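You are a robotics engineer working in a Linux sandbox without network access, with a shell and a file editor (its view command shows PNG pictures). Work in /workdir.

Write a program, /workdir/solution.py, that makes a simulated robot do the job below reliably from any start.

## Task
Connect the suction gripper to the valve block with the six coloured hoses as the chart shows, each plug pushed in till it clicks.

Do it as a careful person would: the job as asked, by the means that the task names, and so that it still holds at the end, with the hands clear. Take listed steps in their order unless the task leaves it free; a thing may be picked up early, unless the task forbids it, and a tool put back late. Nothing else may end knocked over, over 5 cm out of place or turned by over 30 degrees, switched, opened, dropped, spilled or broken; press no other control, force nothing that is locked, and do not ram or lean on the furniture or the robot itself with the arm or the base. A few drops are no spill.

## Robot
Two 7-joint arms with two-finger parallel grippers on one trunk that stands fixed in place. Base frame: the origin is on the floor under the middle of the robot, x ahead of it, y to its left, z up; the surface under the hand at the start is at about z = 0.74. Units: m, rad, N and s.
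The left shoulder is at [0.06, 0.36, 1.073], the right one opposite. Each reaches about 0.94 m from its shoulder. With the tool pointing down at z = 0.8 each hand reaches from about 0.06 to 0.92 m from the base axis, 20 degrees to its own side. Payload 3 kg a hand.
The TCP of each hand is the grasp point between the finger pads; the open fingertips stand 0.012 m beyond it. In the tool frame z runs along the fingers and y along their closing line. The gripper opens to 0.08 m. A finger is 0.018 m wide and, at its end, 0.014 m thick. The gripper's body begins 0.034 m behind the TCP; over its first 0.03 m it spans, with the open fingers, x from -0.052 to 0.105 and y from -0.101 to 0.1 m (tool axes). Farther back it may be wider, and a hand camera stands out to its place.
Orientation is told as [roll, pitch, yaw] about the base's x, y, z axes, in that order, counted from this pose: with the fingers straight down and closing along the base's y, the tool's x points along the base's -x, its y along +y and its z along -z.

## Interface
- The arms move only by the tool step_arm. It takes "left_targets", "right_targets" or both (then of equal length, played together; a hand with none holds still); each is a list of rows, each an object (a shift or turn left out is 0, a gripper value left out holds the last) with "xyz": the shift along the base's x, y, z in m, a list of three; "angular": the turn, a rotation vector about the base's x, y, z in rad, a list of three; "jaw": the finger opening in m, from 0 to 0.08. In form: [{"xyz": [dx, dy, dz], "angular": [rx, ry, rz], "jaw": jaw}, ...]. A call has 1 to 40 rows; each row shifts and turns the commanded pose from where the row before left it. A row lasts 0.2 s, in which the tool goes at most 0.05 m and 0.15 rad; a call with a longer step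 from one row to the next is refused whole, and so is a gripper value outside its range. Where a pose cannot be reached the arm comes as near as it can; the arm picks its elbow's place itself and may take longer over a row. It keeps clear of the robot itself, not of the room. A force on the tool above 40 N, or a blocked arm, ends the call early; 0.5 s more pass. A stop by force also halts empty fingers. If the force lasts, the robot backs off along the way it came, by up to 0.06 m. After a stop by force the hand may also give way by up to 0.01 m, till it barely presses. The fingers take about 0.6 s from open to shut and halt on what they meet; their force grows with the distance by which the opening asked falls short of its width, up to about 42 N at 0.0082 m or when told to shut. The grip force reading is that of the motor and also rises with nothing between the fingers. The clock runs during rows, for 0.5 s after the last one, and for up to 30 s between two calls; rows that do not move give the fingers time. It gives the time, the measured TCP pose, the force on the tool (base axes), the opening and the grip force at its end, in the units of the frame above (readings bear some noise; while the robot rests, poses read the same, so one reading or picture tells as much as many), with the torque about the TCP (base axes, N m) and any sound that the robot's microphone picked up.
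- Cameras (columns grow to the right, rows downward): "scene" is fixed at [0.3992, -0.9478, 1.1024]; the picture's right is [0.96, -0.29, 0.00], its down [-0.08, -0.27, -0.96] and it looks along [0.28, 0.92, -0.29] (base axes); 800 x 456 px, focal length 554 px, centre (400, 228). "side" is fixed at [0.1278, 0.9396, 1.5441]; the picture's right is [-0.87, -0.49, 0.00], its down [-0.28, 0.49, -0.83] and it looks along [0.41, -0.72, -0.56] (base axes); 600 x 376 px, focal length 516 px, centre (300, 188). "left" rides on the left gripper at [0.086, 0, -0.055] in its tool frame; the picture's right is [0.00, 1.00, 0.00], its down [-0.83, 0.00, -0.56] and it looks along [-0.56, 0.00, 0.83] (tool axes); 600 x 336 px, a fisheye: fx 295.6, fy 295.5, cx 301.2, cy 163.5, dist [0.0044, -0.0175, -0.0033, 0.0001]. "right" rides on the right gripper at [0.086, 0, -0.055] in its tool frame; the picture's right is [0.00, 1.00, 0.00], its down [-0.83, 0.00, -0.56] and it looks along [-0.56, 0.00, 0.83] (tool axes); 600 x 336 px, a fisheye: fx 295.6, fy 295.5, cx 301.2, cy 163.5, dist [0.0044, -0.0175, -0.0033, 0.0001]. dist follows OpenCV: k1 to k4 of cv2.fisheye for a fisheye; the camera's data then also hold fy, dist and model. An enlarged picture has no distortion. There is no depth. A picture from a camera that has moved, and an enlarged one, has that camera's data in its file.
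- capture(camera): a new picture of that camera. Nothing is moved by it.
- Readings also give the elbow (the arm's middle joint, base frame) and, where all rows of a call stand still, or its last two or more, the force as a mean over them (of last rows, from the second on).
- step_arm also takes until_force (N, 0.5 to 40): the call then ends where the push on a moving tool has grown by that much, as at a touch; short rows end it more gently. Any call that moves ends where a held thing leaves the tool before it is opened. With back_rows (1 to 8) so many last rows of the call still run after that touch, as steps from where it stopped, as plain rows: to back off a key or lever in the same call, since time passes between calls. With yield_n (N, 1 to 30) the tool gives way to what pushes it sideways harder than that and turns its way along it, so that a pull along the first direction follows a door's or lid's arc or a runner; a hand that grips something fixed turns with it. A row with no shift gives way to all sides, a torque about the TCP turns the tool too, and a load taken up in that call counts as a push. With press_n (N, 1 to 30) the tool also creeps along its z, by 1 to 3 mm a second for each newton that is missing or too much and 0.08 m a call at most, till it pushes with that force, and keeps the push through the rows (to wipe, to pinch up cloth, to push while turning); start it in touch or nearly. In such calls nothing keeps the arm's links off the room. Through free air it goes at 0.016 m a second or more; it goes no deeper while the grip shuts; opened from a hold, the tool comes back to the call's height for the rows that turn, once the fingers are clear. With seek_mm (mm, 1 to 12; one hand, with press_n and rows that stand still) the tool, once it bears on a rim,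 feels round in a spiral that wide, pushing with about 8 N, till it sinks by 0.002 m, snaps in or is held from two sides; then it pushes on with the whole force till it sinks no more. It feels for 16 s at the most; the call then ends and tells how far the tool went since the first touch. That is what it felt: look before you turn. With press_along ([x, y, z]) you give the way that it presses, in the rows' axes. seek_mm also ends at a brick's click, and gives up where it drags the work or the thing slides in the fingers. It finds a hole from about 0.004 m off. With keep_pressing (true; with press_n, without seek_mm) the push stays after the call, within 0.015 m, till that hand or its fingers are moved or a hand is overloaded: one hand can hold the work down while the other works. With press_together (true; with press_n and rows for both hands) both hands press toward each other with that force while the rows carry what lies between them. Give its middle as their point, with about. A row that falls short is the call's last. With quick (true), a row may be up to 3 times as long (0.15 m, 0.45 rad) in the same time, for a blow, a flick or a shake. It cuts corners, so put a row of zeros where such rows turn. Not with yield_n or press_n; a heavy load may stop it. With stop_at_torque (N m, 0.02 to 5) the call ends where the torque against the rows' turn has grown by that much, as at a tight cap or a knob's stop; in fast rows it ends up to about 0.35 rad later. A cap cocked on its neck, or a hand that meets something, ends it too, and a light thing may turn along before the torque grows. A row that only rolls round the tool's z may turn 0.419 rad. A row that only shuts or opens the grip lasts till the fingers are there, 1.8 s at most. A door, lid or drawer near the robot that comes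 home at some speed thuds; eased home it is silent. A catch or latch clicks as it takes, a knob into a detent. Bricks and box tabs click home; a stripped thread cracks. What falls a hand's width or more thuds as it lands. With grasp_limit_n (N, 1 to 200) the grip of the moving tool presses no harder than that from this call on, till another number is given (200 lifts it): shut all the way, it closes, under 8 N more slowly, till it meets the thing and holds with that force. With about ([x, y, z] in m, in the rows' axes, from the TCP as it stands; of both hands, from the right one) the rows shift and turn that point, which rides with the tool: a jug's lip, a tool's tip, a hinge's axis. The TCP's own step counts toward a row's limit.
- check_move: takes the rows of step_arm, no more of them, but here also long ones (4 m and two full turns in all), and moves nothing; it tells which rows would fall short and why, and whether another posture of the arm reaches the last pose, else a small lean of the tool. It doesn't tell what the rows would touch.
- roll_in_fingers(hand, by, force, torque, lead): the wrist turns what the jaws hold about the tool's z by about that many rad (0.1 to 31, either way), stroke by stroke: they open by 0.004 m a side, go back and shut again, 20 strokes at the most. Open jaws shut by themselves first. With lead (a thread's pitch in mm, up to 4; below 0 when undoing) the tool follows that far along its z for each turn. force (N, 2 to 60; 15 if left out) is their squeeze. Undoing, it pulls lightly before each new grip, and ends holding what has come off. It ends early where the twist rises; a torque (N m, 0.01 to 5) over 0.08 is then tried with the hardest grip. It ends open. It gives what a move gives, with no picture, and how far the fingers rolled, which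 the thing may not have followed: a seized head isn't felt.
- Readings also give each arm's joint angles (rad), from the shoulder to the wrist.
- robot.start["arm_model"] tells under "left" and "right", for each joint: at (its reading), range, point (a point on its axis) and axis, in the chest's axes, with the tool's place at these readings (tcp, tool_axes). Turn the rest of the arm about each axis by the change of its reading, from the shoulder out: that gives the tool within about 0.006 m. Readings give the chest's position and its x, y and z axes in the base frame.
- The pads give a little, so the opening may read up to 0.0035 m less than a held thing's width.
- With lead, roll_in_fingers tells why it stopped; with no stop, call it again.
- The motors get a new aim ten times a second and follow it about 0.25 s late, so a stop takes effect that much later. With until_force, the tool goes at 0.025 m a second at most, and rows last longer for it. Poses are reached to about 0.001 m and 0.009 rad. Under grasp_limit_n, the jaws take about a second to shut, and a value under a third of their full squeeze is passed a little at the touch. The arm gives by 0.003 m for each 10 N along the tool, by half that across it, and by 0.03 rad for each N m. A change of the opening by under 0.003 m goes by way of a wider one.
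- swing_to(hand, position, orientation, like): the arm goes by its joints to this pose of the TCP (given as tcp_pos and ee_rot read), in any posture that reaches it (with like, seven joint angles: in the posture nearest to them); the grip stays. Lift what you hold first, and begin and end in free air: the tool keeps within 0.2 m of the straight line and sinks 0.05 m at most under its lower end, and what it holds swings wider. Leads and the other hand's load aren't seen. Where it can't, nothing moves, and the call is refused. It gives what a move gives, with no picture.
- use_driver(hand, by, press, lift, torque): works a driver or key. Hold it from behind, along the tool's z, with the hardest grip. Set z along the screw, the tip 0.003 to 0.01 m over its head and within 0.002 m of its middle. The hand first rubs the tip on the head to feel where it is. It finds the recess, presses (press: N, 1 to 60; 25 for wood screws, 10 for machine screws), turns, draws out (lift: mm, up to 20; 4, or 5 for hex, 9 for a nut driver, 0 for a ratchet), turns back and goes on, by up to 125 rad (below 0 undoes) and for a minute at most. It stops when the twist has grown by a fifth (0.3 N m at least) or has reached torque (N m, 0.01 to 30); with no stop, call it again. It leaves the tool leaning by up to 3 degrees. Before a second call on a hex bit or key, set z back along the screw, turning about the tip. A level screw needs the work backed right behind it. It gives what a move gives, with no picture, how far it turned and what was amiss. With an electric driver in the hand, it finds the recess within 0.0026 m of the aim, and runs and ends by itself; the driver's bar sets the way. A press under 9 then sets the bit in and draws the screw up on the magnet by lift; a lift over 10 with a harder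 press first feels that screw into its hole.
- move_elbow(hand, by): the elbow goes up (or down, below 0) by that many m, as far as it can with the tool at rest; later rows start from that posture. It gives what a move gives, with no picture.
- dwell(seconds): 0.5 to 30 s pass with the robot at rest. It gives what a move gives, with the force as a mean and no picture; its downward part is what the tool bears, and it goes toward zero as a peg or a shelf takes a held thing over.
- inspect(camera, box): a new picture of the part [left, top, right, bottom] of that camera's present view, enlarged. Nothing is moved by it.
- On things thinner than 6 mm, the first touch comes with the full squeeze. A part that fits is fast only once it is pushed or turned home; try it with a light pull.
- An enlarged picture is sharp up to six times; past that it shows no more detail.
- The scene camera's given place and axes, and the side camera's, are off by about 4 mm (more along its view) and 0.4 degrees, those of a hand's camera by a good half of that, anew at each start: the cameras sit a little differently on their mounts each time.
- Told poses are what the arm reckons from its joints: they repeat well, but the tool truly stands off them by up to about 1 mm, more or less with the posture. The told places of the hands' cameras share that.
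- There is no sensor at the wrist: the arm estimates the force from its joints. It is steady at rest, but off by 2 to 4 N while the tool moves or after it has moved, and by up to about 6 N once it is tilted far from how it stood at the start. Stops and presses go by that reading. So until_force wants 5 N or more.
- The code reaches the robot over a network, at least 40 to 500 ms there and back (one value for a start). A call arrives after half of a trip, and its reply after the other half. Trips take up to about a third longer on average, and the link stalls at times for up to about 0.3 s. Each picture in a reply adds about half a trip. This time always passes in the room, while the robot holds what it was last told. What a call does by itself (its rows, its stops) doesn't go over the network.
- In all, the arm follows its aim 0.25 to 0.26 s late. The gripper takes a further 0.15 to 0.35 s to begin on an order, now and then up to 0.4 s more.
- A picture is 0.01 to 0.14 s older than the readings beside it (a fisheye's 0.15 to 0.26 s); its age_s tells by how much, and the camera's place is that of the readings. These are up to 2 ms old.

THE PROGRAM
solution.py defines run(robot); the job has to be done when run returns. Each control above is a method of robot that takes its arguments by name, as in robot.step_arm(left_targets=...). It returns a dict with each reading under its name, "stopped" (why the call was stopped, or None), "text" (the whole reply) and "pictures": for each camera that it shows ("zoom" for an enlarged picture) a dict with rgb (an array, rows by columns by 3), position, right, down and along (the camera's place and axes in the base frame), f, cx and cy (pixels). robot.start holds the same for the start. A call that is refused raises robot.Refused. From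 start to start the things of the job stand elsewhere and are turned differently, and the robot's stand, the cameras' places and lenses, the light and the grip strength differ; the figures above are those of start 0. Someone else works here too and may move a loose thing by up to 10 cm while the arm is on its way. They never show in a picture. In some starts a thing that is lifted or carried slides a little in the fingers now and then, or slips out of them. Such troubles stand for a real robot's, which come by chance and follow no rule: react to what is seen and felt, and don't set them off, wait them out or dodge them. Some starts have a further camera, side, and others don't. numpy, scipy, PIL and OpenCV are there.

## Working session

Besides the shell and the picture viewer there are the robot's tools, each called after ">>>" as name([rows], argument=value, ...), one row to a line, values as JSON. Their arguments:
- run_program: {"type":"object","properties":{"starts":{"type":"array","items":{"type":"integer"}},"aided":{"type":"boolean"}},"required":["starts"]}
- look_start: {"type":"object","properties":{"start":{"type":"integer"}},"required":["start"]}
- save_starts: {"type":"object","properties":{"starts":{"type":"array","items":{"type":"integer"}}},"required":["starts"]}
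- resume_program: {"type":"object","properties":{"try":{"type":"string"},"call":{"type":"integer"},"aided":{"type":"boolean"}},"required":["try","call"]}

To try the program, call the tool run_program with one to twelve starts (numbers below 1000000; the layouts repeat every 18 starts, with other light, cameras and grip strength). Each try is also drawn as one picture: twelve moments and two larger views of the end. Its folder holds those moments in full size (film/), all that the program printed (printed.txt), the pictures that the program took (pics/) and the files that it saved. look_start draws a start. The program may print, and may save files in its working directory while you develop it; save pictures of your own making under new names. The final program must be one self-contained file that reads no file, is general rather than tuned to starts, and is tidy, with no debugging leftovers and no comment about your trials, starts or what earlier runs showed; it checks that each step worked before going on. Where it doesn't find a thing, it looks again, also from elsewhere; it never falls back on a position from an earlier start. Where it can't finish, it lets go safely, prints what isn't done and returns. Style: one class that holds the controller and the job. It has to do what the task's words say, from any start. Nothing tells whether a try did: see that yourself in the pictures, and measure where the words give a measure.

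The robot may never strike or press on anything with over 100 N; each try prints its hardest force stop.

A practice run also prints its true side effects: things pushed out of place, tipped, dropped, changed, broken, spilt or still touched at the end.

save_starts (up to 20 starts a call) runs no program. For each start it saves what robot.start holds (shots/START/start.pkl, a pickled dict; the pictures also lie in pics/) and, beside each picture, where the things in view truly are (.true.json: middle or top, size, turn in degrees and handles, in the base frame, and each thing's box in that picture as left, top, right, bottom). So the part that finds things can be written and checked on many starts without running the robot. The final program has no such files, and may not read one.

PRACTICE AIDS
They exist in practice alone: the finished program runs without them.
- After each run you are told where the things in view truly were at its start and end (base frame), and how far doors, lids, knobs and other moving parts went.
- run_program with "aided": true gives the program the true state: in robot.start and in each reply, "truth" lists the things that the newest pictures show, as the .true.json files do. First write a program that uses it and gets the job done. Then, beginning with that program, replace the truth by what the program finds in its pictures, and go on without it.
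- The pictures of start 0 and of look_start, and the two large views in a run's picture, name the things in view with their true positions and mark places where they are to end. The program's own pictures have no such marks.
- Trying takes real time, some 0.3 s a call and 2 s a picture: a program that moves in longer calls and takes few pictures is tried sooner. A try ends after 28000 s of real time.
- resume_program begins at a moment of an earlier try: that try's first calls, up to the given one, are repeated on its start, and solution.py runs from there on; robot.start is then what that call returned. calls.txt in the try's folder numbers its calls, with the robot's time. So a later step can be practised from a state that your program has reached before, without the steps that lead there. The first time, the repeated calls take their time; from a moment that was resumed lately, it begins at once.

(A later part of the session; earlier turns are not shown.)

View /workdir/v/a.png

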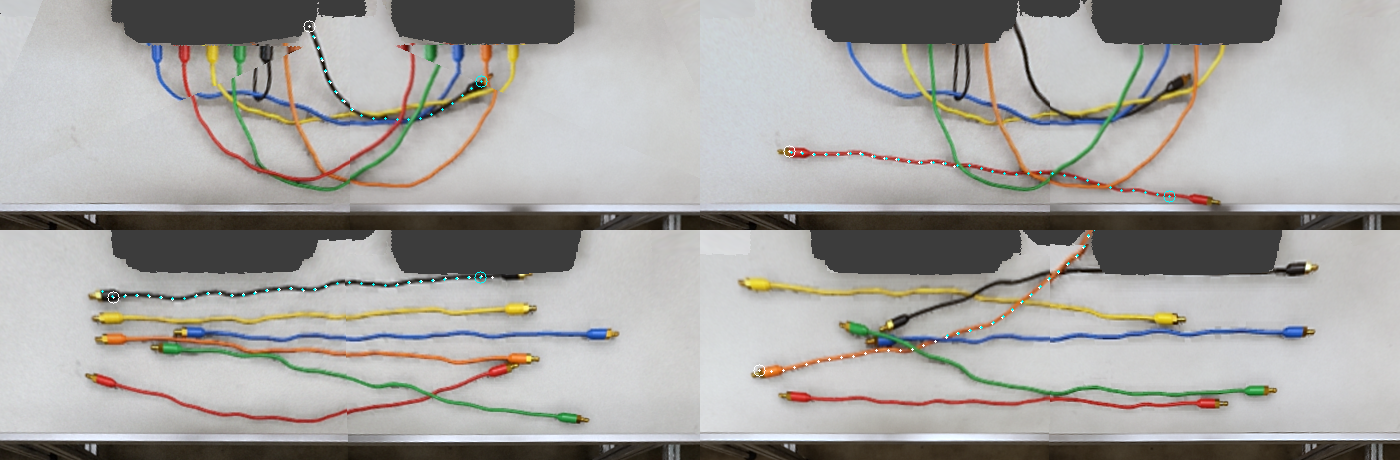

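```bash
cd /workdir && ls && wc -l src/*.py && cat src/d_job.py
```

```text
__pycache__
build.sh
dev.py
edit.py
exp_head.py
fitchart.py
fitports.py
hl
mkexp.sh
montage.py
offline.py
pics
pushes.py
runs
scn.py
sheet.py
shots
solution.py
src
src_008
src_010
src_012
src_014
src_017
src_018
src_019
start0
t1.py
tcase.py
tplan.py
tvis.py
tvis2.py
v
xlib.py
  217 src/a_geom.py
  477 src/b_vision.py
  269 src/c_plan.py
  556 src/d_job.py
   99 src/z_dev.py
 1618 total
# ---------------------------------------------------------------------------- the job

class Setback(Exception):
    """A step that did not work out; the job goes on from what is then seen."""


class HoseJob:
    """Moves the robot, and keeps what it has found and done."""

    def __init__(self, robot):
        self.robot = robot
        self.reply = robot.start
        self.heard = ""
        self.pose = {hand: np.zeros(6) for hand in HANDS}
        self.axes = {}
        for hand in HANDS:
            self.take_reading(hand)
        chest, chest_axes = np.array(self.reply["chest position"]), np.array(self.reply["chest axes"])
        shoulders = {hand: chest + self.reply["arm_model"][hand]["point"][0] @ chest_axes for hand in HANDS}
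        self.site = Record(
            shoulders=shoulders,
            rows={},  # by hand: the row of ports on its side
            face=None,  # the x of the blocks' fronts
            middle=None,  # the y between the two blocks
            ports={},  # by hand and colour: the number of the port
            solids=[],  # the blocks and the chart
            seated={},  # by (colour, hand): the plugs that have clicked home
            misses=[])  # the colours and places of grips that failed
        self.camera_error = {}
        self.held = {hand: None for hand in HANDS}
        self.failures = dict.fromkeys(COLOURS, 0)
        self.table_view = None

    # ------------------------------------------------------------------------ moving

    def take_reading(self, hand):
        """Counts further moves of a hand from its measured pose."""
        turn = Rotation.from_euler("xyz", self.reply[hand + "_ee_rot"])
        yaw, pitch, lean = turn.as_euler("ZYX")
        self.axes[hand] = turn.as_matrix() @ TOOL_DOWN
        self.pose[hand] = make_pose(self.reply[hand + "_tcp_pos"], wrap(yaw, self.pose[hand][3]), -pitch, lean)

    def listen(self, reply):
        self.heard += " ".join(line for line in reply["text"].splitlines() if line.startswith("heard"))

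    def row_to(self, hand, pose, jaw):
        axes = tool_axes(pose)
        row = {"xyz": (pose - self.pose[hand])[:3].tolist(),
               "angular": Rotation.from_matrix(axes @ self.axes[hand].T).as_rotvec().tolist()}
        self.pose[hand], self.axes[hand] = pose, axes
        return row if jaw is None else {**row, "jaw": float(jaw)}

    def step(self, rows, **options):
        """Sends rows to the hands; tells whether they got to the end. Raises if a hand lost its hold."""
        try:
            self.reply = self.robot.step_arm(**{hand + "_targets": rows[hand] for hand in rows}, **options)
        except self.robot.Refused as refusal:
            for hand in rows:
                self.take_reading(hand)
            raise Setback(f"a move was refused ({refusal})") from refusal
        self.listen(self.reply)
        arrived = not self.reply["stopped"] and all(
            np.linalg.norm(self.pose[hand][:3] - self.reply[hand + "_tcp_pos"]) < 0.02 for hand in rows)
        if not arrived:
            for hand in rows:
                self.take_reading(hand)
        for hand, grip in self.held.items():
            if grip and self.reply[hand + "_width"] < 0.6 * grip.width:
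                self.held[hand] = None
                self.set_jaw(hand, 0.02)
                raise Setback(f"the {grip.colour} hose slipped from the {hand} hand")
        return arrived

    def follow(self, paths, pace=0.035, jaws=None, **options):
        """Leads hands through their waypoints together, pace m a row, or up to a touch if that is asked."""
        legs = [dict(zip(paths, leg)) for leg in zip(*paths.values())]
        while legs:
            rows, room = {hand: [] for hand in paths}, 40
            while legs:
                spans = np.array([goal - self.pose[hand] for hand, goal in legs[0].items()])
                count = min(39, int(np.ceil(max(np.linalg.norm(spans[:, :3], axis=1).max() / pace,
                                                np.linalg.norm(spans[:, 3:], axis=1).max() / 0.11))))
                room -= count + 1
                if room < 0:
                    break
                for hand, goal in legs.pop(0).items():
                    track = [*np.linspace(self.pose[hand], goal, count + 1)[1:], goal]
                    rows[hand] += [self.row_to(hand, pose, (jaws or {}).get(hand)) for pose in track]
            if not self.step(rows, **options) and "until_force" not in options:
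                raise Setback(f"a move ended early ({self.reply['stopped'] or 'it fell short'})")

    def go(self, hand, *path, jaw=None, **options):
        self.follow({hand: path}, jaws={hand: jaw}, **options)

    def go_exactly(self, hand, pose, **options):
        """Goes to a pose in free air and makes up for what the readings then show to be missing."""
        self.go(hand, pose, **options)
        self.take_reading(hand)
        if np.linalg.norm((self.pose[hand] - pose)[:3]) > 0.001 or np.abs(self.pose[hand] - pose)[3:].max() > 0.015:
            self.go(hand, pose)
        self.pose[hand], self.axes[hand] = pose, tool_axes(pose)

    def set_jaw(self, hand, jaw):
        self.step({hand: [{"jaw": float(jaw)}]})

    def travel(self, targets, **options):
        """Moves hands to these poses over the blocks; an empty hand that is in the way steps aside."""
        for hand in set(HANDS) - set(targets):
            if not self.held[hand] and not hands_apart({**self.pose, **targets}):
                targets = {**targets, hand: self.beside(hand, self.survey_pose(hand), targets[OTHER[hand]])}
        paths = {}
        for hand, target in targets.items():
            start, end = (at_height(pose, max(pose[2], TRAVEL_HEIGHT)) for pose in (self.pose[hand], target))
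            midway = (start + end) / 2
            if any(gap_to(hand_points(pose), self.site.solids) < 0.01 for pose in np.linspace(start, end, 8)):
                midway[0] = min(midway[0], self.site.face - 0.2)
            paths[hand] = [start, midway, end, target]
        self.follow(paths, **options)

    def unwind(self, hand):
        """Brings an arm whose joints have wound up back to its first posture, with the tool where it is."""
        first = self.robot.start[hand + "_joint angles"]
        if np.abs(np.subtract(self.reply[hand + "_joint angles"], first))[[0, 2, 4]].max() > 1.5:
            with contextlib.suppress(self.robot.Refused):
                self.reply = self.robot.swing_to(hand=hand, position=self.reply[hand + "_tcp_pos"],
                                                 orientation=self.reply[hand + "_ee_rot"], like=first)
                self.take_reading(hand)

    def beside(self, hand, pose, other):
        """The pose, moved outward till it is clear of the other hand."""
        while not hands_apart({hand: pose, OTHER[hand]: other}):
            pose = shifted(pose, [0, 0.02 * SIDE[hand], 0])
        return drawn_in(self.site, hand, pose)

    # ------------------------------------------------------------------------ looking

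    def look(self, hand, box=None):
        """A picture from a hand's camera, or an enlarged part of it, with the outlines of both hands."""
        reply = self.robot.inspect(camera=hand, box=box) if box else self.robot.capture(camera=hand)
        self.listen(reply)
        picture = dict(reply["pictures"]["zoom" if box else hand])
        picture["position"] = picture["position"] + self.camera_error[hand] @ CAMERA_AXES @ self.axes[hand].T
        parts = {name: hand_parts(round(self.reply[name + "_width"], 3)) for name in HANDS}
        outlines = {name: [carried(self.pose[name], part) for part in parts[name]] for name in HANDS}
        picture["hands"] = outlines[hand][:2] + outlines[OTHER[hand]]
        return picture

    def survey_pose(self, hand, view=0):
        """Poses to look at the table from: the front, the ends of the blocks, and nearer the blocks."""
        back, out, yaw, tilt = [(0.274, 0.25, 0.0, 0.0), (-0.04, 0.36, -1.9, -0.1), (0.15, 0.42, 0.0, -0.2)][view]
        place = [self.site.face - back, self.site.middle + SIDE[hand] * out, SURVEY_HEIGHT]
        return drawn_in(self.site, hand, make_pose(place, SIDE[hand] * yaw, tilt))

    def look_from(self, poses):
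        """A picture from each of these hands, with its fingers open and out of the way."""
        for hand in list(poses):
            if self.held[OTHER[hand]]:
                poses[hand] = self.beside(hand, poses[hand], self.pose[OTHER[hand]])
        self.travel(poses, jaws=dict.fromkeys(poses, 0.08))
        return {hand: self.look(hand) for hand in poses}

    def map_of(self, pictures, x_span, y_span, step, *details):
        return top_view(pictures, x_span, y_span, step, [box_corners(box) for box in self.site.solids], *details)

    def survey(self, hands, views=(0,)):
        """A map of the table, from the cameras of these hands."""
        pictures = []
        for view in views:
            pictures += self.look_from({hand: self.survey_pose(hand, view) for hand in hands}).values()
            if view == 0:
                for hand in hands:
                    self.unwind(hand)
        face, middle = self.site.face, self.site.middle
        return self.map_of(pictures, (face - 0.38, face + 0.2), (middle - 0.75, middle + 0.75), 0.0015)

    def port_view(self, hand):
        row = self.site.rows[hand]
        return make_pose(np.array([*row[:2], TRAVEL_HEIGHT]) - 0.06 * ahead(row[2]), row[2], 0.2)

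    def find_blocks(self):
        """Finds the port rows, and which of the two blocks is the black suction gripper."""
        site, pictures = self.site, {hand: [self.robot.start["pictures"][hand]] for hand in HANDS}
        self.camera_error = {hand: np.zeros(3) for hand in HANDS}
        site.solids = [make_box(np.zeros(3), np.eye(3), (0.0, 2.0), (-1.0, 1.0), (0.0, TABLE))]
        for x, out in (0.51, 0.25), (0.58, 0.17), (0.46, 0.35):
            far = self.look_from({hand: make_pose([x, SIDE[hand] * out, SURVEY_HEIGHT]) for hand in HANDS})
            site.rows = spot_ports(far.values())
            near = self.look_from({hand: self.port_view(hand) for hand in HANDS})
            fits = {}
            for hand in HANDS:
                pictures[hand] += [far[hand], near[hand]]
                error = camera_error(pictures[hand])
                near[hand]["position"] = near[hand]["position"] + error @ camera_axes(near[hand])
                fits[hand] = (*fit_ports(near[hand], site.rows[hand]), error)
            if min(score for _, score, _ in fits.values()) > 0.3:
                break
        else:
            raise Setback("the two rows of ports were not found")
        for hand in HANDS:
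            site.rows[hand], _, self.camera_error[hand] = fits[hand]
        suction = min(HANDS, key=lambda hand: block_shade(near[hand], site.rows[hand]))
        site.solids = [box for hand in HANDS for box in block_solids(site.rows[hand], hand == suction)]
        site.face = min(row[0] for row in site.rows.values())
        site.middle = np.mean([row[1] for row in site.rows.values()])
        return suction

    def read_chart(self, suction):
        """Reads which two ports each hose joins; suction is the hand on the lettered block's side."""
        site = self.site
        spans = (site.face, site.face + 0.28), (site.middle - 0.36, site.middle + 0.36)
        for back, rise, aside in (0.15, 0.0, 0.0), (0.08, 0.03, 0.05), (0.2, 0.06, -0.06), (0.1, 0.06, -0.1):
            x, z = site.face - back, SURVEY_HEIGHT + rise
            poses = {hand: make_pose([x, site.middle + SIDE[hand] * 0.17, z], tilt=0.4) for hand in HANDS}
            fits = [find_chart(picture, *spans) for picture in self.look_from(poses).values()]
            chart, _, _ = max(fits, key=lambda fit: fit[2])
            column = chart_points(chart, LETTER_COLUMN, BAR_HEIGHTS)
            y = column[:, 1].mean() + aside
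            hand = "left" if y > 0 else "right"
            pose = make_pose([min(x, column[-1, 0] - 0.25), y, z], tilt=0.4)
            picture = self.look_from({hand: drawn_in(site, hand, pose)})[hand]
            chart, colours, clarity = find_chart(picture, *(chart[:2, None] + [[-0.03, 0.03], [-0.04, 0.04]]))
            middle = project(picture, chart_points(chart, LETTER_COLUMN, BAR_HEIGHTS)).mean(0)
            left, top = np.clip(middle - 80, 0, np.array(picture["rgb"].shape[1::-1]) - 161).astype(int).tolist()
            letters, lead = read_letters(self.look(hand, [left, top, left + 160, top + 160]), chart)
            if clarity > 0.3 and lead > 0.08:
                site.solids.append(chart_solid(chart))
                site.ports = {OTHER[suction]: dict(zip(colours, range(6))), suction: dict(zip(colours, letters))}
                return
        raise Setback("the chart could not be read")

    def plugged(self, colour):
        """The hands whose end of a hose is plugged in."""
        return [hand for hand in HANDS if (colour, hand) in self.site.seated]

    def wanting(self, colour):
        """The hands that have neither taken nor plugged in their end of a hose."""
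        return [hand for hand in HANDS if not self.held[hand] and hand not in self.plugged(colour)]

    def loose_ends(self, view, colour, bare=False):
        """The ends of a hose that are not plugged in, each by the empty hand that is to take it.

        With bare, they are given even where no plug can be made out."""
        hands = self.wanting(colour)
        ends = find_ends(view, colour, [self.pose[hand] for hand in HANDS if self.held[hand]])[:len(hands)]
        if bare and not ends:
            ends = bare_ends(view, colour)
        if len(ends) == 1 and len(hands) == 2:
            ends.append(far_end(colour, ends[0].course))
        return dict(zip(hands, sorted(ends, key=lambda end: -end.place[1])))

    def look_closely(self, hand, grip):
        """The grip as it is best taken, by a picture from just above it; None if there is none near."""
        spans = grip.place[:, None] + [-0.075, 0.075]
        view = self.map_of([self.look(hand)], *spans, 0.0006, TABLE + grip.radius, self.table_view)
        if grip.radius == PLUG_RADIUS:
            plugs = [plug for plug in view.plugs[grip.colour] if distance(plug.middle, grip.place) < 0.04]
            end = hose_end(view, grip.colour, plugs[0], 0.05) if plugs else None
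        else:
            end = stretch_near(view, grip.colour, grip.place, grip.heading, grip.slack)
        grips = [near for near in (find_grips(self.site, hand, view, end) if end else [])
                 if abs(near.pose[3] - grip.pose[3]) < 0.8 and near.cost < grip.cost + 1.1
< truncated lines 304-311 >
... hand, grip in grips.items()}
        try:
            self.travel({hand: shifted(grip.pose, UP * HOVER) for hand, grip in grips.items()},
                        jaws={hand: grip.jaw for hand, grip in grips.items()})
            for hand, planned in grips.items():
                grip = self.look_closely(hand, planned)
                if grip:
                    places[hand] = grip.place
                    self.close_on(hand, grip, grip.pose)
        finally:
            self.site.misses += [(grips[hand].colour, places[hand]) for hand in grips if not self.held[hand]]
        return all(self.held[hand] for hand in grips)

    def close_on(self, hand, grip, pose):
        """Comes down round a plug or hose and shuts the fingers; backs off unless they hold just that."""
        self.go(hand, shifted(pose, UP * 0.04), jaw=grip.jaw)
        self.go_exactly(hand, shifted(pose, UP * 0.02), pace=0.02)
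        self.go(hand, pose, pace=0.002, until_force=8)
        if self.reply[hand + "_tcp_pos"][2] < pose[2] + 0.003:
            self.set_jaw(hand, 0.0)
            grip.width = self.reply[hand + "_width"]
            if (0.01 if grip.ready else 0.001) < grip.width < 2 * grip.radius + 0.0003:
                grip.pose[2] += self.reply[hand + "_tcp_pos"][2] - pose[2]
                self.held[hand] = grip
                return
            self.set_jaw(hand, grip.jaw)
        self.go(hand, shifted(self.pose[hand], UP * HOVER))

    def let_go(self, hand):
        grip, self.held[hand] = self.held[hand], None
        self.set_jaw(hand, 2 * grip.radius + 0.01)
        self.go(hand, at_height(self.pose[hand], TRAVEL_HEIGHT))

    def lifting_paths(self, hands, height):
        """Waypoints that lift a hose straight up, and then clear of the blocks."""
        raised = {hand: at_height(self.pose[hand], max(self.pose[hand][2], height)) for hand in hands}
        back = [min(0.0, self.site.face - 0.08 - min(pose[0] for pose in raised.values())), 0, 0]
        return {hand: [pose, shifted(pose, back)] for hand, pose in raised.items()}

    def draw(self, hand, pose):
        """Pulls the held hose along its length, so that its other plug trails over the table."""
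        self.go(hand, at_height(self.pose[hand], DRAWING_HEIGHT), pose, pace=0.02)

    def relay(self, hand, view):
        """Lifts the whole of the held hose and lays it in front of the blocks, keeping hold of it."""
        path = plan_relaying(self.site, hand, view, self.held[hand], self.pose[hand])
        if path:
            self.make_way(OTHER[hand])
            self.go(hand, at_height(self.pose[hand], max(self.pose[hand][2], DRAWING_HEIGHT)), *path, pace=0.025)

    def lay_out(self, hand):
        """Lays the hand's end of the hose at a free place, and lets go."""
        site, grip = self.site, self.held[hand]
        if behind_blocks(site, self.pose[hand]) and not self.held[OTHER[hand]]:
            self.relay(hand, self.table_view)
        laying = plan_laying(site, hand, self.table_view, self.held, self.pose[hand])
        if not laying:
            return self.lay_down(hand)
        paths = self.lifting_paths(laying, laying[hand][0][2])
        if len(laying) == 1:
            self.make_way(OTHER[hand])
        self.follow({name: paths[name] + laying[name] for name in laying}, pace=0.025)
        self.go(hand, at_height(self.pose[hand], grip.pose[2] + 0.003), pace=0.003, until_force=8)
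        self.let_go(hand)

    def lay_down(self, hand):
        """Lays the hose down below the hand, or as near as there is room."""
        place = self.held[hand].pose.copy()
        place[[0, 1, 3]] = max(self.pose[hand][0], self.site.face - 0.2), *self.pose[hand][[1, 3]]
        place = drawn_in(self.site, hand, shifted(place, UP * 0.003))
        self.travel({hand: shifted(place, UP * 0.03)}, pace=0.025)
        self.go(hand, place, pace=0.003, until_force=8)
        self.let_go(hand)

    def make_way(self, hand):
        self.travel({hand: drawn_in(self.site, hand, shifted(self.survey_pose(hand), [0, SIDE[hand] * 0.2, 0]))})

    def put_down(self):
        """Empties the hands over the table; a hand that cannot lay its hose down in three goes just opens."""
        for hand in HANDS * 3:
            with contextlib.suppress(Setback):
                if self.held[hand]:
                    free = OTHER[hand] in self.wanting(self.held[hand].colour)
                    (self.lay_out if free else self.lay_down)(hand)
        for hand in HANDS:
            with contextlib.suppress(Setback):
                if self.held[hand]:
                    self.let_go(hand)

    def carry_to_ports(self, colour):
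        """Brings the held plugs in front of their ports, high enough to clear the other plugs."""
        site, hands = self.site, [hand for hand in HANDS if self.held[hand]]
        seats = {hand: seat_pose(site, hand, colour, self.held[hand].pose) for hand in hands}
        before = {hand: at_height(shifted(seat, -STANDOFF * ahead(seat[3])), TRAVEL_HEIGHT - 0.04)
                  for hand, seat in seats.items()}
        if len(hands) == 2:
            before["right"] = self.beside("right", before["right"], before["left"])
        else:
            self.make_way(OTHER[hands[0]])
        self.follow({hand: path + [shifted(before[hand], [-0.02, 0, 0.04]), before[hand]]
                     for hand, path in self.lifting_paths(hands, TRAVEL_HEIGHT).items()}, pace=0.025)

    def push_in(self, hand, colour):
        """Pushes the held plug into its port till it clicks, and lets go."""
        seat = seat_pose(self.site, hand, colour, self.held[hand].pose)
        along = ahead(seat[3])
        before = shifted(seat, -STANDOFF * along)
        self.go(hand, at_height(before, self.pose[hand][2]), shifted(before, UP * 0.02), pace=0.025)
        clicks = self.heard.count("snap")
        for seek in 6, 11:
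            self.go_exactly(hand, before, pace=0.012)
            self.go(hand, shifted(seat, 0.014 * along), pace=0.002, until_force=23)
            if self.heard.count("snap") == clicks:
                self.step({hand: [{}] * 3}, press_n=22, seek_mm=seek, press_along=along.tolist())
                self.take_reading(hand)
            if self.heard.count("snap") == clicks:
                # A plug that is pitched in the fingers finds its hole off height, and jams till it is levelled.
                levelling = 0.009 * np.sign(seat[2] - self.pose[hand][2]) * UP
                self.go(hand, shifted(self.pose[hand], 0.013 * along + levelling), pace=0.0015, until_force=28)
            if self.heard.count("snap") > clicks:
                self.site.seated[colour, hand] = plug_solid(port_of(self.site, hand, colour), seat[3])
                return self.let_go(hand)
            self.go(hand, shifted(self.pose[hand], -((self.pose[hand] - before)[:3] @ along) * along), pace=0.01)
        self.held[hand].ready = False
        raise Setback(f"the {colour} plug in the {hand} hand did not click")

    def pull_out(self, hand, colour):
        """Takes a plug out of its port again, so that its hose can be drawn and laid; tells whether it holds it."""
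        grip, other = port_grip(self.site, hand, colour), OTHER[hand]
        seat = seat_pose(self.site, hand, colour, grip.pose)
        targets = {hand: shifted(seat, UP * HOVER)}
        if self.held[other]:
            targets[other] = self.beside(other, self.pose[other], seat)
        self.travel(targets, jaws={hand: grip.jaw})
        self.close_on(hand, grip, seat)
        if not self.held[hand]:
            return False
        self.go(hand, shifted(seat, -0.03 * ahead(seat[3])), pace=0.002, until_force=20)
        if distance(self.pose[hand], seat) < 0.02:
            self.let_go(hand)
            return False
        del self.site.seated[colour, hand]
        self.go(hand, at_height(self.pose[hand], DRAWING_HEIGHT), pace=0.02)
        return True

    def plug_in(self, colour):
        """Pushes in the held plugs, the one with the less certain grip first."""
        self.carry_to_ports(colour)
        for hand in sorted((hand for hand in HANDS if self.held[hand]), key=lambda hand: -self.held[hand].cost):
            self.push_in(hand, colour)
            if self.held[OTHER[hand]]:
                self.make_way(hand)

    def connect(self, colour, ends):
        """Gets each loose plug of a hose into a hand, and pushes them in.

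        While one hand holds its plug, it draws the hose till the other plug lies where it can be taken.
        After every third snag it lifts the whole hose and lays it anew; no risky grip is tried before that."""
        view, draws, snags = self.table_view, 0, 0
        for _ in range(MOST_STEPS):
            if colour not in self.unfinished():
                return
            busy = {hand: self.pose[hand] for hand in HANDS if self.held[hand]}
            unready = [hand for hand in busy if not self.held[hand].ready]
            try:
                if not unready and not self.wanting(colour):
                    return self.plug_in(colour)
                if self.plugged(colour) and snags % 2 == 0:
                    view = None
                    snags += not self.pull_out(*self.plugged(colour), colour)
                    continue
                if unready:
                    view = None
                    self.lay_out(unready[0])
                    continue
                if not view:
                    view = self.survey(self.wanting(colour), views=(0, 2) if snags % 2 else (0,))
                    ends = self.loose_ends(view, colour)
                ends = {hand: end for hand, end in ends.items() if hand not in busy}
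                grips = choose_grips(self.site, view, ends, busy, CROSSED_COST if busy and snags < 3 else HOPELESS_COST)
                goal, cost = None, np.inf
                if busy:
                    (holder, pose), = busy.items()
                    goal, cost = plan_drawing(self.site, holder, view, ends.get(OTHER[holder]), pose)
                if draws < 4 + snags and cost < min((grip.cost for grip in grips.values()), default=np.inf):
                    view, draws = None, draws + 1
                    self.draw(holder, goal)
                elif not grips or not self.take(grips):
                    snags += 1
                    if busy and snags % 3 == 0:
                        self.relay(holder, view)
                    view = None
            except Setback as setback:
                print(f"Trying again: {setback}.")
                view = None
            if snags > (10 if any(self.held.values()) else 4):
                break
        raise Setback(f"the plugs of the {colour} hose could not be got at")

    def bring_in(self, ends):
        """Lays an end that hangs over the edge on the table; tells whether there was one to take."""
        hanging = [(hand, end) for hand, end in ends.items() if overhangs(self.table_view, end)]
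        grips = choose_grips(self.site, self.table_view, dict(hanging[:1]), {})
        if grips and self.take(grips):
            self.lay_out(*grips)
        return bool(grips)

    # ------------------------------------------------------------------------ the whole

    def unfinished(self):
        return [colour for colour in COLOURS if len(self.plugged(colour)) < 2]

    def half_done(self):
        return [colour for colour in COLOURS if len(self.plugged(colour)) == 1]

    def hose_cost(self, colour, ends):
        """Low for a hose that is easy to take and lies on top, near the blocks or at the table's edge."""
        view = self.table_view
        grips = choose_grips(self.site, view, ends, {})
        if not grips:
            return np.inf
        first = max(ends.values(), key=lambda end: end.trust)
        effort = sum(grips[hand].cost if hand in grips else 1.5 for hand in ends)
        depth = self.site.face - np.percentile(first.course[:, 0], [50, 100]).mean()
        cover = len(lying_on(view, first) & set(self.unfinished()))
        urgency = (4 * (look_up(view, view.inland, first.course).min() < 0.02)
                   + 6 * any(overhangs(view, end) for end in ends.values()))
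        return 0.3 * effort + 30 * depth + 0.8 * cover + 2.5 * self.failures[colour] - urgency

    def next_hose(self):
        """The hose to do next, and its loose ends; looks from more places while some hose is not seen."""
        for views in (0,), (0, 1), (0, 2):
            self.table_view = view = self.survey(HANDS, views)
            if self.half_done():
                return self.half_done()[0], {}
            found = {colour: self.loose_ends(view, colour, bare=2 in views) for colour in self.unfinished()}
            costs = {colour: self.hose_cost(colour, ends) for colour, ends in found.items()}
            colour = min(costs, key=costs.get)
            if costs[colour] < np.inf and (all(found.values()) or len(views) > 1):
                return colour, found[colour]
        self.site.misses.clear()
        raise Setback("no loose hose was found that can be taken")

    def check_ports(self):
        """Looks at all ports, and takes a plug off the list if neither of two views shows it pushed home."""
        site, self.heard = self.site, ""
        doubted = list(site.seated)
        for aside in 0.0, 0.04:
            poses = {hand: shifted(self.port_view(hand), [0, SIDE[hand] * aside, 0]) for hand in HANDS}
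            shown = {hand: plugs_shown(picture, site.rows[hand], site.ports[hand])
                     for hand, picture in self.look_from(poses).items()}
            doubted = [(colour, hand) for colour, hand in doubted if shown[hand][colour] < 0.7]
            if not doubted:
                return
        for plug in doubted:
            del site.seated[plug]

    def run(self):
        patience, rescues = PATIENCE, 0
        while self.unfinished() and patience > 0:
            colour = None
            try:
                if not self.site.ports:
                    self.read_chart(self.find_blocks())
                if "pop" in self.heard or self.half_done():
                    self.check_ports()
                colour, ends = self.next_hose()
                if rescues < 4 and self.bring_in(ends):
                    rescues += 1
                else:
                    self.connect(colour, ends)
                if not self.unfinished():
                    self.check_ports()
            except Setback as setback:
                print(f"Trying again: {setback}.")
                if colour:
                    self.failures[colour] += 1
                self.put_down()
            patience -= 1 if colour else 5
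        if self.site.ports:
            with contextlib.suppress(Setback):
                self.travel({hand: self.survey_pose(hand) for hand in HANDS})
        left = self.unfinished()
        print("Not connected: " + ", ".join(left) + "." if left else "All six hoses are connected.")


def run(robot):
    HoseJob(robot).run()
```

```bash
cd /workdir && grep -n "HOSE_LENGTH" src/*.py && grep -n "def bare_ends" -A22 src/*.py && cat src/z_dev.py && cat build.sh
```

```text
src/a_geom.py:35:HOSE_LENGTH = 0.58
src/b_vision.py:402:def hose_end(view, colour, plug, length=HOSE_LENGTH):
src/b_vision.py:437:        course = trace_hose(view, colour, start, bearing(inward), HOSE_LENGTH)
src/c_plan.py:236:            span = HOSE_LENGTH + 2 * PLUG_HALF - grip.slack - held[other].slack
src/b_vision.py:427:def bare_ends(view, colour):
src/b_vision.py-428-    """Where a hose gives out, followed both ways from its longest piece; for when no plug can be made out."""
src/b_vision.py-429-    shown = (view.strands[colour] > 0.6) & (view.inland > 0.015)
src/b_vision.py-430-    pieces, count = ndimage.label(shown)
src/b_vision.py-431-    if not count:
src/b_vision.py-432-        return []
src/b_vision.py-433-    places = view.origin + view.step * np.argwhere(pieces == np.bincount(pieces[shown]).argmax())
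src/b_vision.py-434-    ends = []
src/b_vision.py-435-    for start in places[places[:, 1].argsort()[[0, -1]]]:
src/b_vision.py-436-        inward = places[np.linalg.norm(places - start, axis=1) < 0.025].mean(0) - start
src/b_vision.py-437-        course = trace_hose(view, colour, start, bearing(inward), HOSE_LENGTH)
src/b_vision.py-438-        last = np.cumsum(look_up(view, view.layers[colour], course) - 0.3).argmax()
src/b_vision.py-439-        ends.append(far_end(colour, course[:last + 2]))
src/b_vision.py-440-    return ends
src/b_vision.py-441-
src/b_vision.py-442-
src/b_vision.py-443-def stretch_near(view, colour, place, heading, slack):
src/b_vision.py-444-    """The stretch of hose near a place where it heads for a plug that is slack away, or None."""
src/b_vision.py-445-    offsets = lattice((-0.012, 0.012), (0.0, 0.0), step=0.004)
src/b_vision.py-446-    shifts = lattice((0.024, 0.024), (-0.035, 0.035), step=0.001)
src/b_vision.py-447-    starts = local_points(place, heading, shifts)
src/b_vision.py-448-    turns = np.linspace(-0.6, 0.6, 9)[:, None]
src/b_vision.py-449-    own = look_up(view, blur(view.layers[colour], 0.0012 / view.step), local_points(starts, heading + turns, offsets))


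# ===== development logging (not part of the final program)
import time as _t, pickle as _pk, traceback as _tb
np.set_printoptions(precision=4, suppress=True, linewidth=200)
_LOG = open("log.txt", "w"); _T0 = _t.time(); _N = [0]; _J = [None]
_BGR = dict(red=(0,0,255),orange=(0,140,255),yellow=(0,255,255),green=(0,255,0),blue=(255,80,0),black=(255,0,255))
def _log(*a):
    print("%6.1f" % _J[0].reply["clock"], *a, file=_LOG, flush=True)
def _g(g):
    return None if g is None else "%s %s %s d=%.3f jaw=%.3f c=%.2f" % (g.colour, ("SHALLOW" if g.lift == SHALLOW else "READY") if g.ready else "plug" if g.radius > .005 else "hose", g.pose.round(3), g.slack, g.jaw, g.cost)
def _draw(view, ends=(), grips=(), name="map"):
    im = (np.clip(view.image*200, 0, 255)).astype(np.uint8)[:, :, ::-1].copy(); im[view.inland <= 0] //= 2; im[~view.seen] = (90, 60, 60)
    px = lambda p: np.int32(((p-view.origin)/view.step)[..., ::-1]*16)
    for e in ends:
        for q in px(e.course[::2]): cv2.circle(im, tuple(map(int, q)), 10, (255, 255, 255), -1, cv2.LINE_AA, 4)
        if e.plug: cv2.polylines(im, [px(local_points(e.plug.middle, e.plug.heading, np.array([[-.024,.011],[.01,.011],[.03,0],[.01,-.011],[-.024,-.011]])))], True, _BGR[e.colour], 1, cv2.LINE_AA, 4)
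    for g in grips:
        for s in (1, -1):
            cv2.polylines(im, [px(local_points(g.pose[:2], g.pose[3], np.array([[-.009,g.jaw/2],[.009,g.jaw/2],[.009,g.jaw/2+.014],[-.009,g.jaw/2+.014]])*[1,s]))], True, (255,255,0), 1, cv2.LINE_AA, 4)
    _N[0] += 1; f = "m%03d_%s.jpg" % (_N[0], name); cv2.imwrite(f, im[::-1, ::-1], [1, 92]); return f
def _wrap(owner, name, before=None, after=None):
    f = owner[name] if isinstance(owner, dict) else getattr(owner, name)
    def w(*a, **k):
        if before: before(*a, **k)
        try: r = f(*a, **k)
        except Setback as e:
            _log("  !!", name, e); raise
        if after: after(r, *a, **k)
        return r
    owner.__setitem__(name, w) if isinstance(owner, dict) else setattr(owner, name, w)
_C = [0]; _CAP = 1500
class _TimeUp(BaseException): pass
class _Robot:
    def __init__(s, r): s.r = r; s.start = r.start; s.Refused = r.Refused
    def __getattr__(s, n):
        def f(**k):
            if _J[0].reply["clock"] > _CAP: raise _TimeUp
            _C[0] += 1; r = getattr(s.r, n)(**k)
            if n == "swing_to": _log("SWING", k["hand"], _J[0].reply[k["hand"]+"_joint angles"], r[k["hand"]+"_joint angles"], r["stopped"])
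            if n == "step_arm":
                for h in HANDS:
                    if h + "_targets" in k:
                        print("%6.1f     #%d %s n=%d" % (r["clock"], _C[0], h[0], len(k[h+"_targets"])), {a: b for a, b in k.items() if "targets" not in a and a != "press_along"} or "", r[h+"_tcp_pos"], r[h+"_ee_rot"], "err", (1e3*(r[h+"_tcp_pos"]-_J[0].pose[h][:3])).round(1), "F", r[h+"_force"], "w", r[h+"_width"], "J", np.round(r[h+"_joint angles"], 1), file=_LOG)
                x = [l[:110 if "as much as" in l else 400] for l in r["text"].split("\n") if not l.startswith(("left_", "right_", "chest", "clock", "stops so far")) and "joints allow" not in l]
                if x: print("           ", x, file=_LOG)
            return r
        return f
_V = [None, None]
def _fg(r, site, hand, view, end, *a): _V[:] = view, end
_wrap(globals(), "find_grips", after=_fg)
def _mv(r, s, *a, **k):
    _V[:] = r, None
    _pk.dump(dict(args=a[:5], site=s.site, pose=s.pose, held=s.held), open("v%04d.pkl" % s.reply["clock"], "wb"))
_wrap(HoseJob, "map_of", after=_mv)
_wrap(HoseJob, "find_blocks", after=lambda r, s: _log("blocks", s.site.rows, r, s.camera_error))
_wrap(globals(), "fit_ports", after=lambda r, *a: _log("fit_ports", r))
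_wrap(globals(), "read_letters", after=lambda r, *a: _log("letters", r, a[1]))
_wrap(HoseJob, "read_chart", after=lambda r, s, _: _log("chart", s.site.ports))
_F = {}
def _le(r, s, view, colour, **k):
    _F[colour] = r; _log("  ends", colour, {h[0]: (e.place.round(3), round(float(e.trust), 2)) for h, e in r.items()})
    if any(s.held.values()) or view is not s.table_view: _log("   ", _draw(view, r.values()))
_wrap(HoseJob, "loose_ends", after=_le)
_wrap(HoseJob, "next_hose", before=lambda s: _F.clear(), after=lambda r, s: _log("NEXT", r[0], "call", _C[0], _draw(s.table_view, [e for x in _F.values() for e in x.values()], choose_grips(s.site, s.table_view, r[1], {}).values(), "next")))
_wrap(HoseJob, "take", before=lambda s, g: _log("take", {h[0]: _g(x) for h, x in g.items()}))
_wrap(HoseJob, "look_closely", after=lambda r, s, h, g: _log("close", h[0], _g(r), _V[1] and _V[1].plug and round(_V[1].plug.clarity, 2), _draw(_V[0], [_V[1]] if _V[1] else [], [r] if r else [], "close")))
_wrap(HoseJob, "close_on", after=lambda r, s, h, g, p: _log("gripped" if s.held[h] else "MISSED", h[0], getattr(g, "width", None)))
_wrap(globals(), "plan_laying", after=lambda r, *a: _log("laying", r and {h[0]: p[-1].round(3) for h, p in r.items()}))
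_wrap(globals(), "plan_relaying", after=lambda r, *a: _log("RELAY", r and [p[:3].round(2) for p in r]))
_wrap(globals(), "plan_drawing", after=lambda r, *a: _log("drawing", r[0] if r[0] is None else r[0].round(3), round(float(r[1]), 2)))
for _n in ("draw", "lay_out", "lay_down", "put_down", "carry_to_ports", "check_ports", "pull_out"):
    _wrap(HoseJob, _n, before=lambda s, *a, _n=_n, **k: _log(_n, *a, k or ""))
_wrap(HoseJob, "bring_in", after=lambda r, *a: r and _log("BROUGHT IN"))
_wrap(HoseJob, "push_in", before=lambda s, h, c: _log("push_in", h[0], c, "seat", seat_pose(s.site, h, c, s.held[h].pose)))
_wrap(globals(), "plugs_shown", after=lambda r, *a: _log("plugs_shown", {c: round(float(v), 2) for c, v in r.items()}))
import os as _os
_K = int(_os.getcwd().split("start")[-1]) if "start" in _os.getcwd() else 0
_DONE = set()
def _slip(s, h, c):
    n = len(s.site.seated) + 1
    if 500 <= _K < 600 and n in ((2, 8, 12), (4, 7, 10), (2, 6, 10))[_K % 3] and n not in _DONE:
        _DONE.add(n); _log("INJECT SLIP", h, c)
        s.robot.step_arm(**{h + "_targets": [{"jaw": 0.035}] * 3}); s.reply = s.robot.step_arm(**{h + "_targets": [{"jaw": 0.0}]})
_wrap(HoseJob, "push_in", before=_slip)
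_fe = find_ends; _GRIPPED = set()
def find_ends(view, colour, taken=()):
    return [] if 600 <= _K < 700 and colour == COLOURS[_K % 5 + (_K % 5 == 4)] and colour not in _GRIPPED else _fe(view, colour, taken)
_wrap(HoseJob, "close_on", after=lambda r, s, h, g, p: s.held[h] and _GRIPPED.add(g.colour))
_print = print
def print(*a, **k):
    if "file" in k or not str(a[0]).startswith("Trying"): return _print(*a, **k)
    _log(*a)
def run(robot):
    job = HoseJob(_Robot(robot)); _J[0] = job
    try: job.run()
    except _TimeUp: print("TIME CAP", job.unfinished())
    finally:
        _log("END wall %.0f" % (_t.time() - _T0)); print("clock", job.reply["clock"], "wall %.0f" % (_t.time() - _T0))
#!/bin/bash
cd /workdir; cat src/a_geom.py src/b_vision.py src/c_plan.py src/d_job.py > solution.py
[ "$1" = dev ] && cat src/z_dev.py >> solution.py
python -m pyflakes solution.py 2>/dev/null || python -m py_compile solution.py
```

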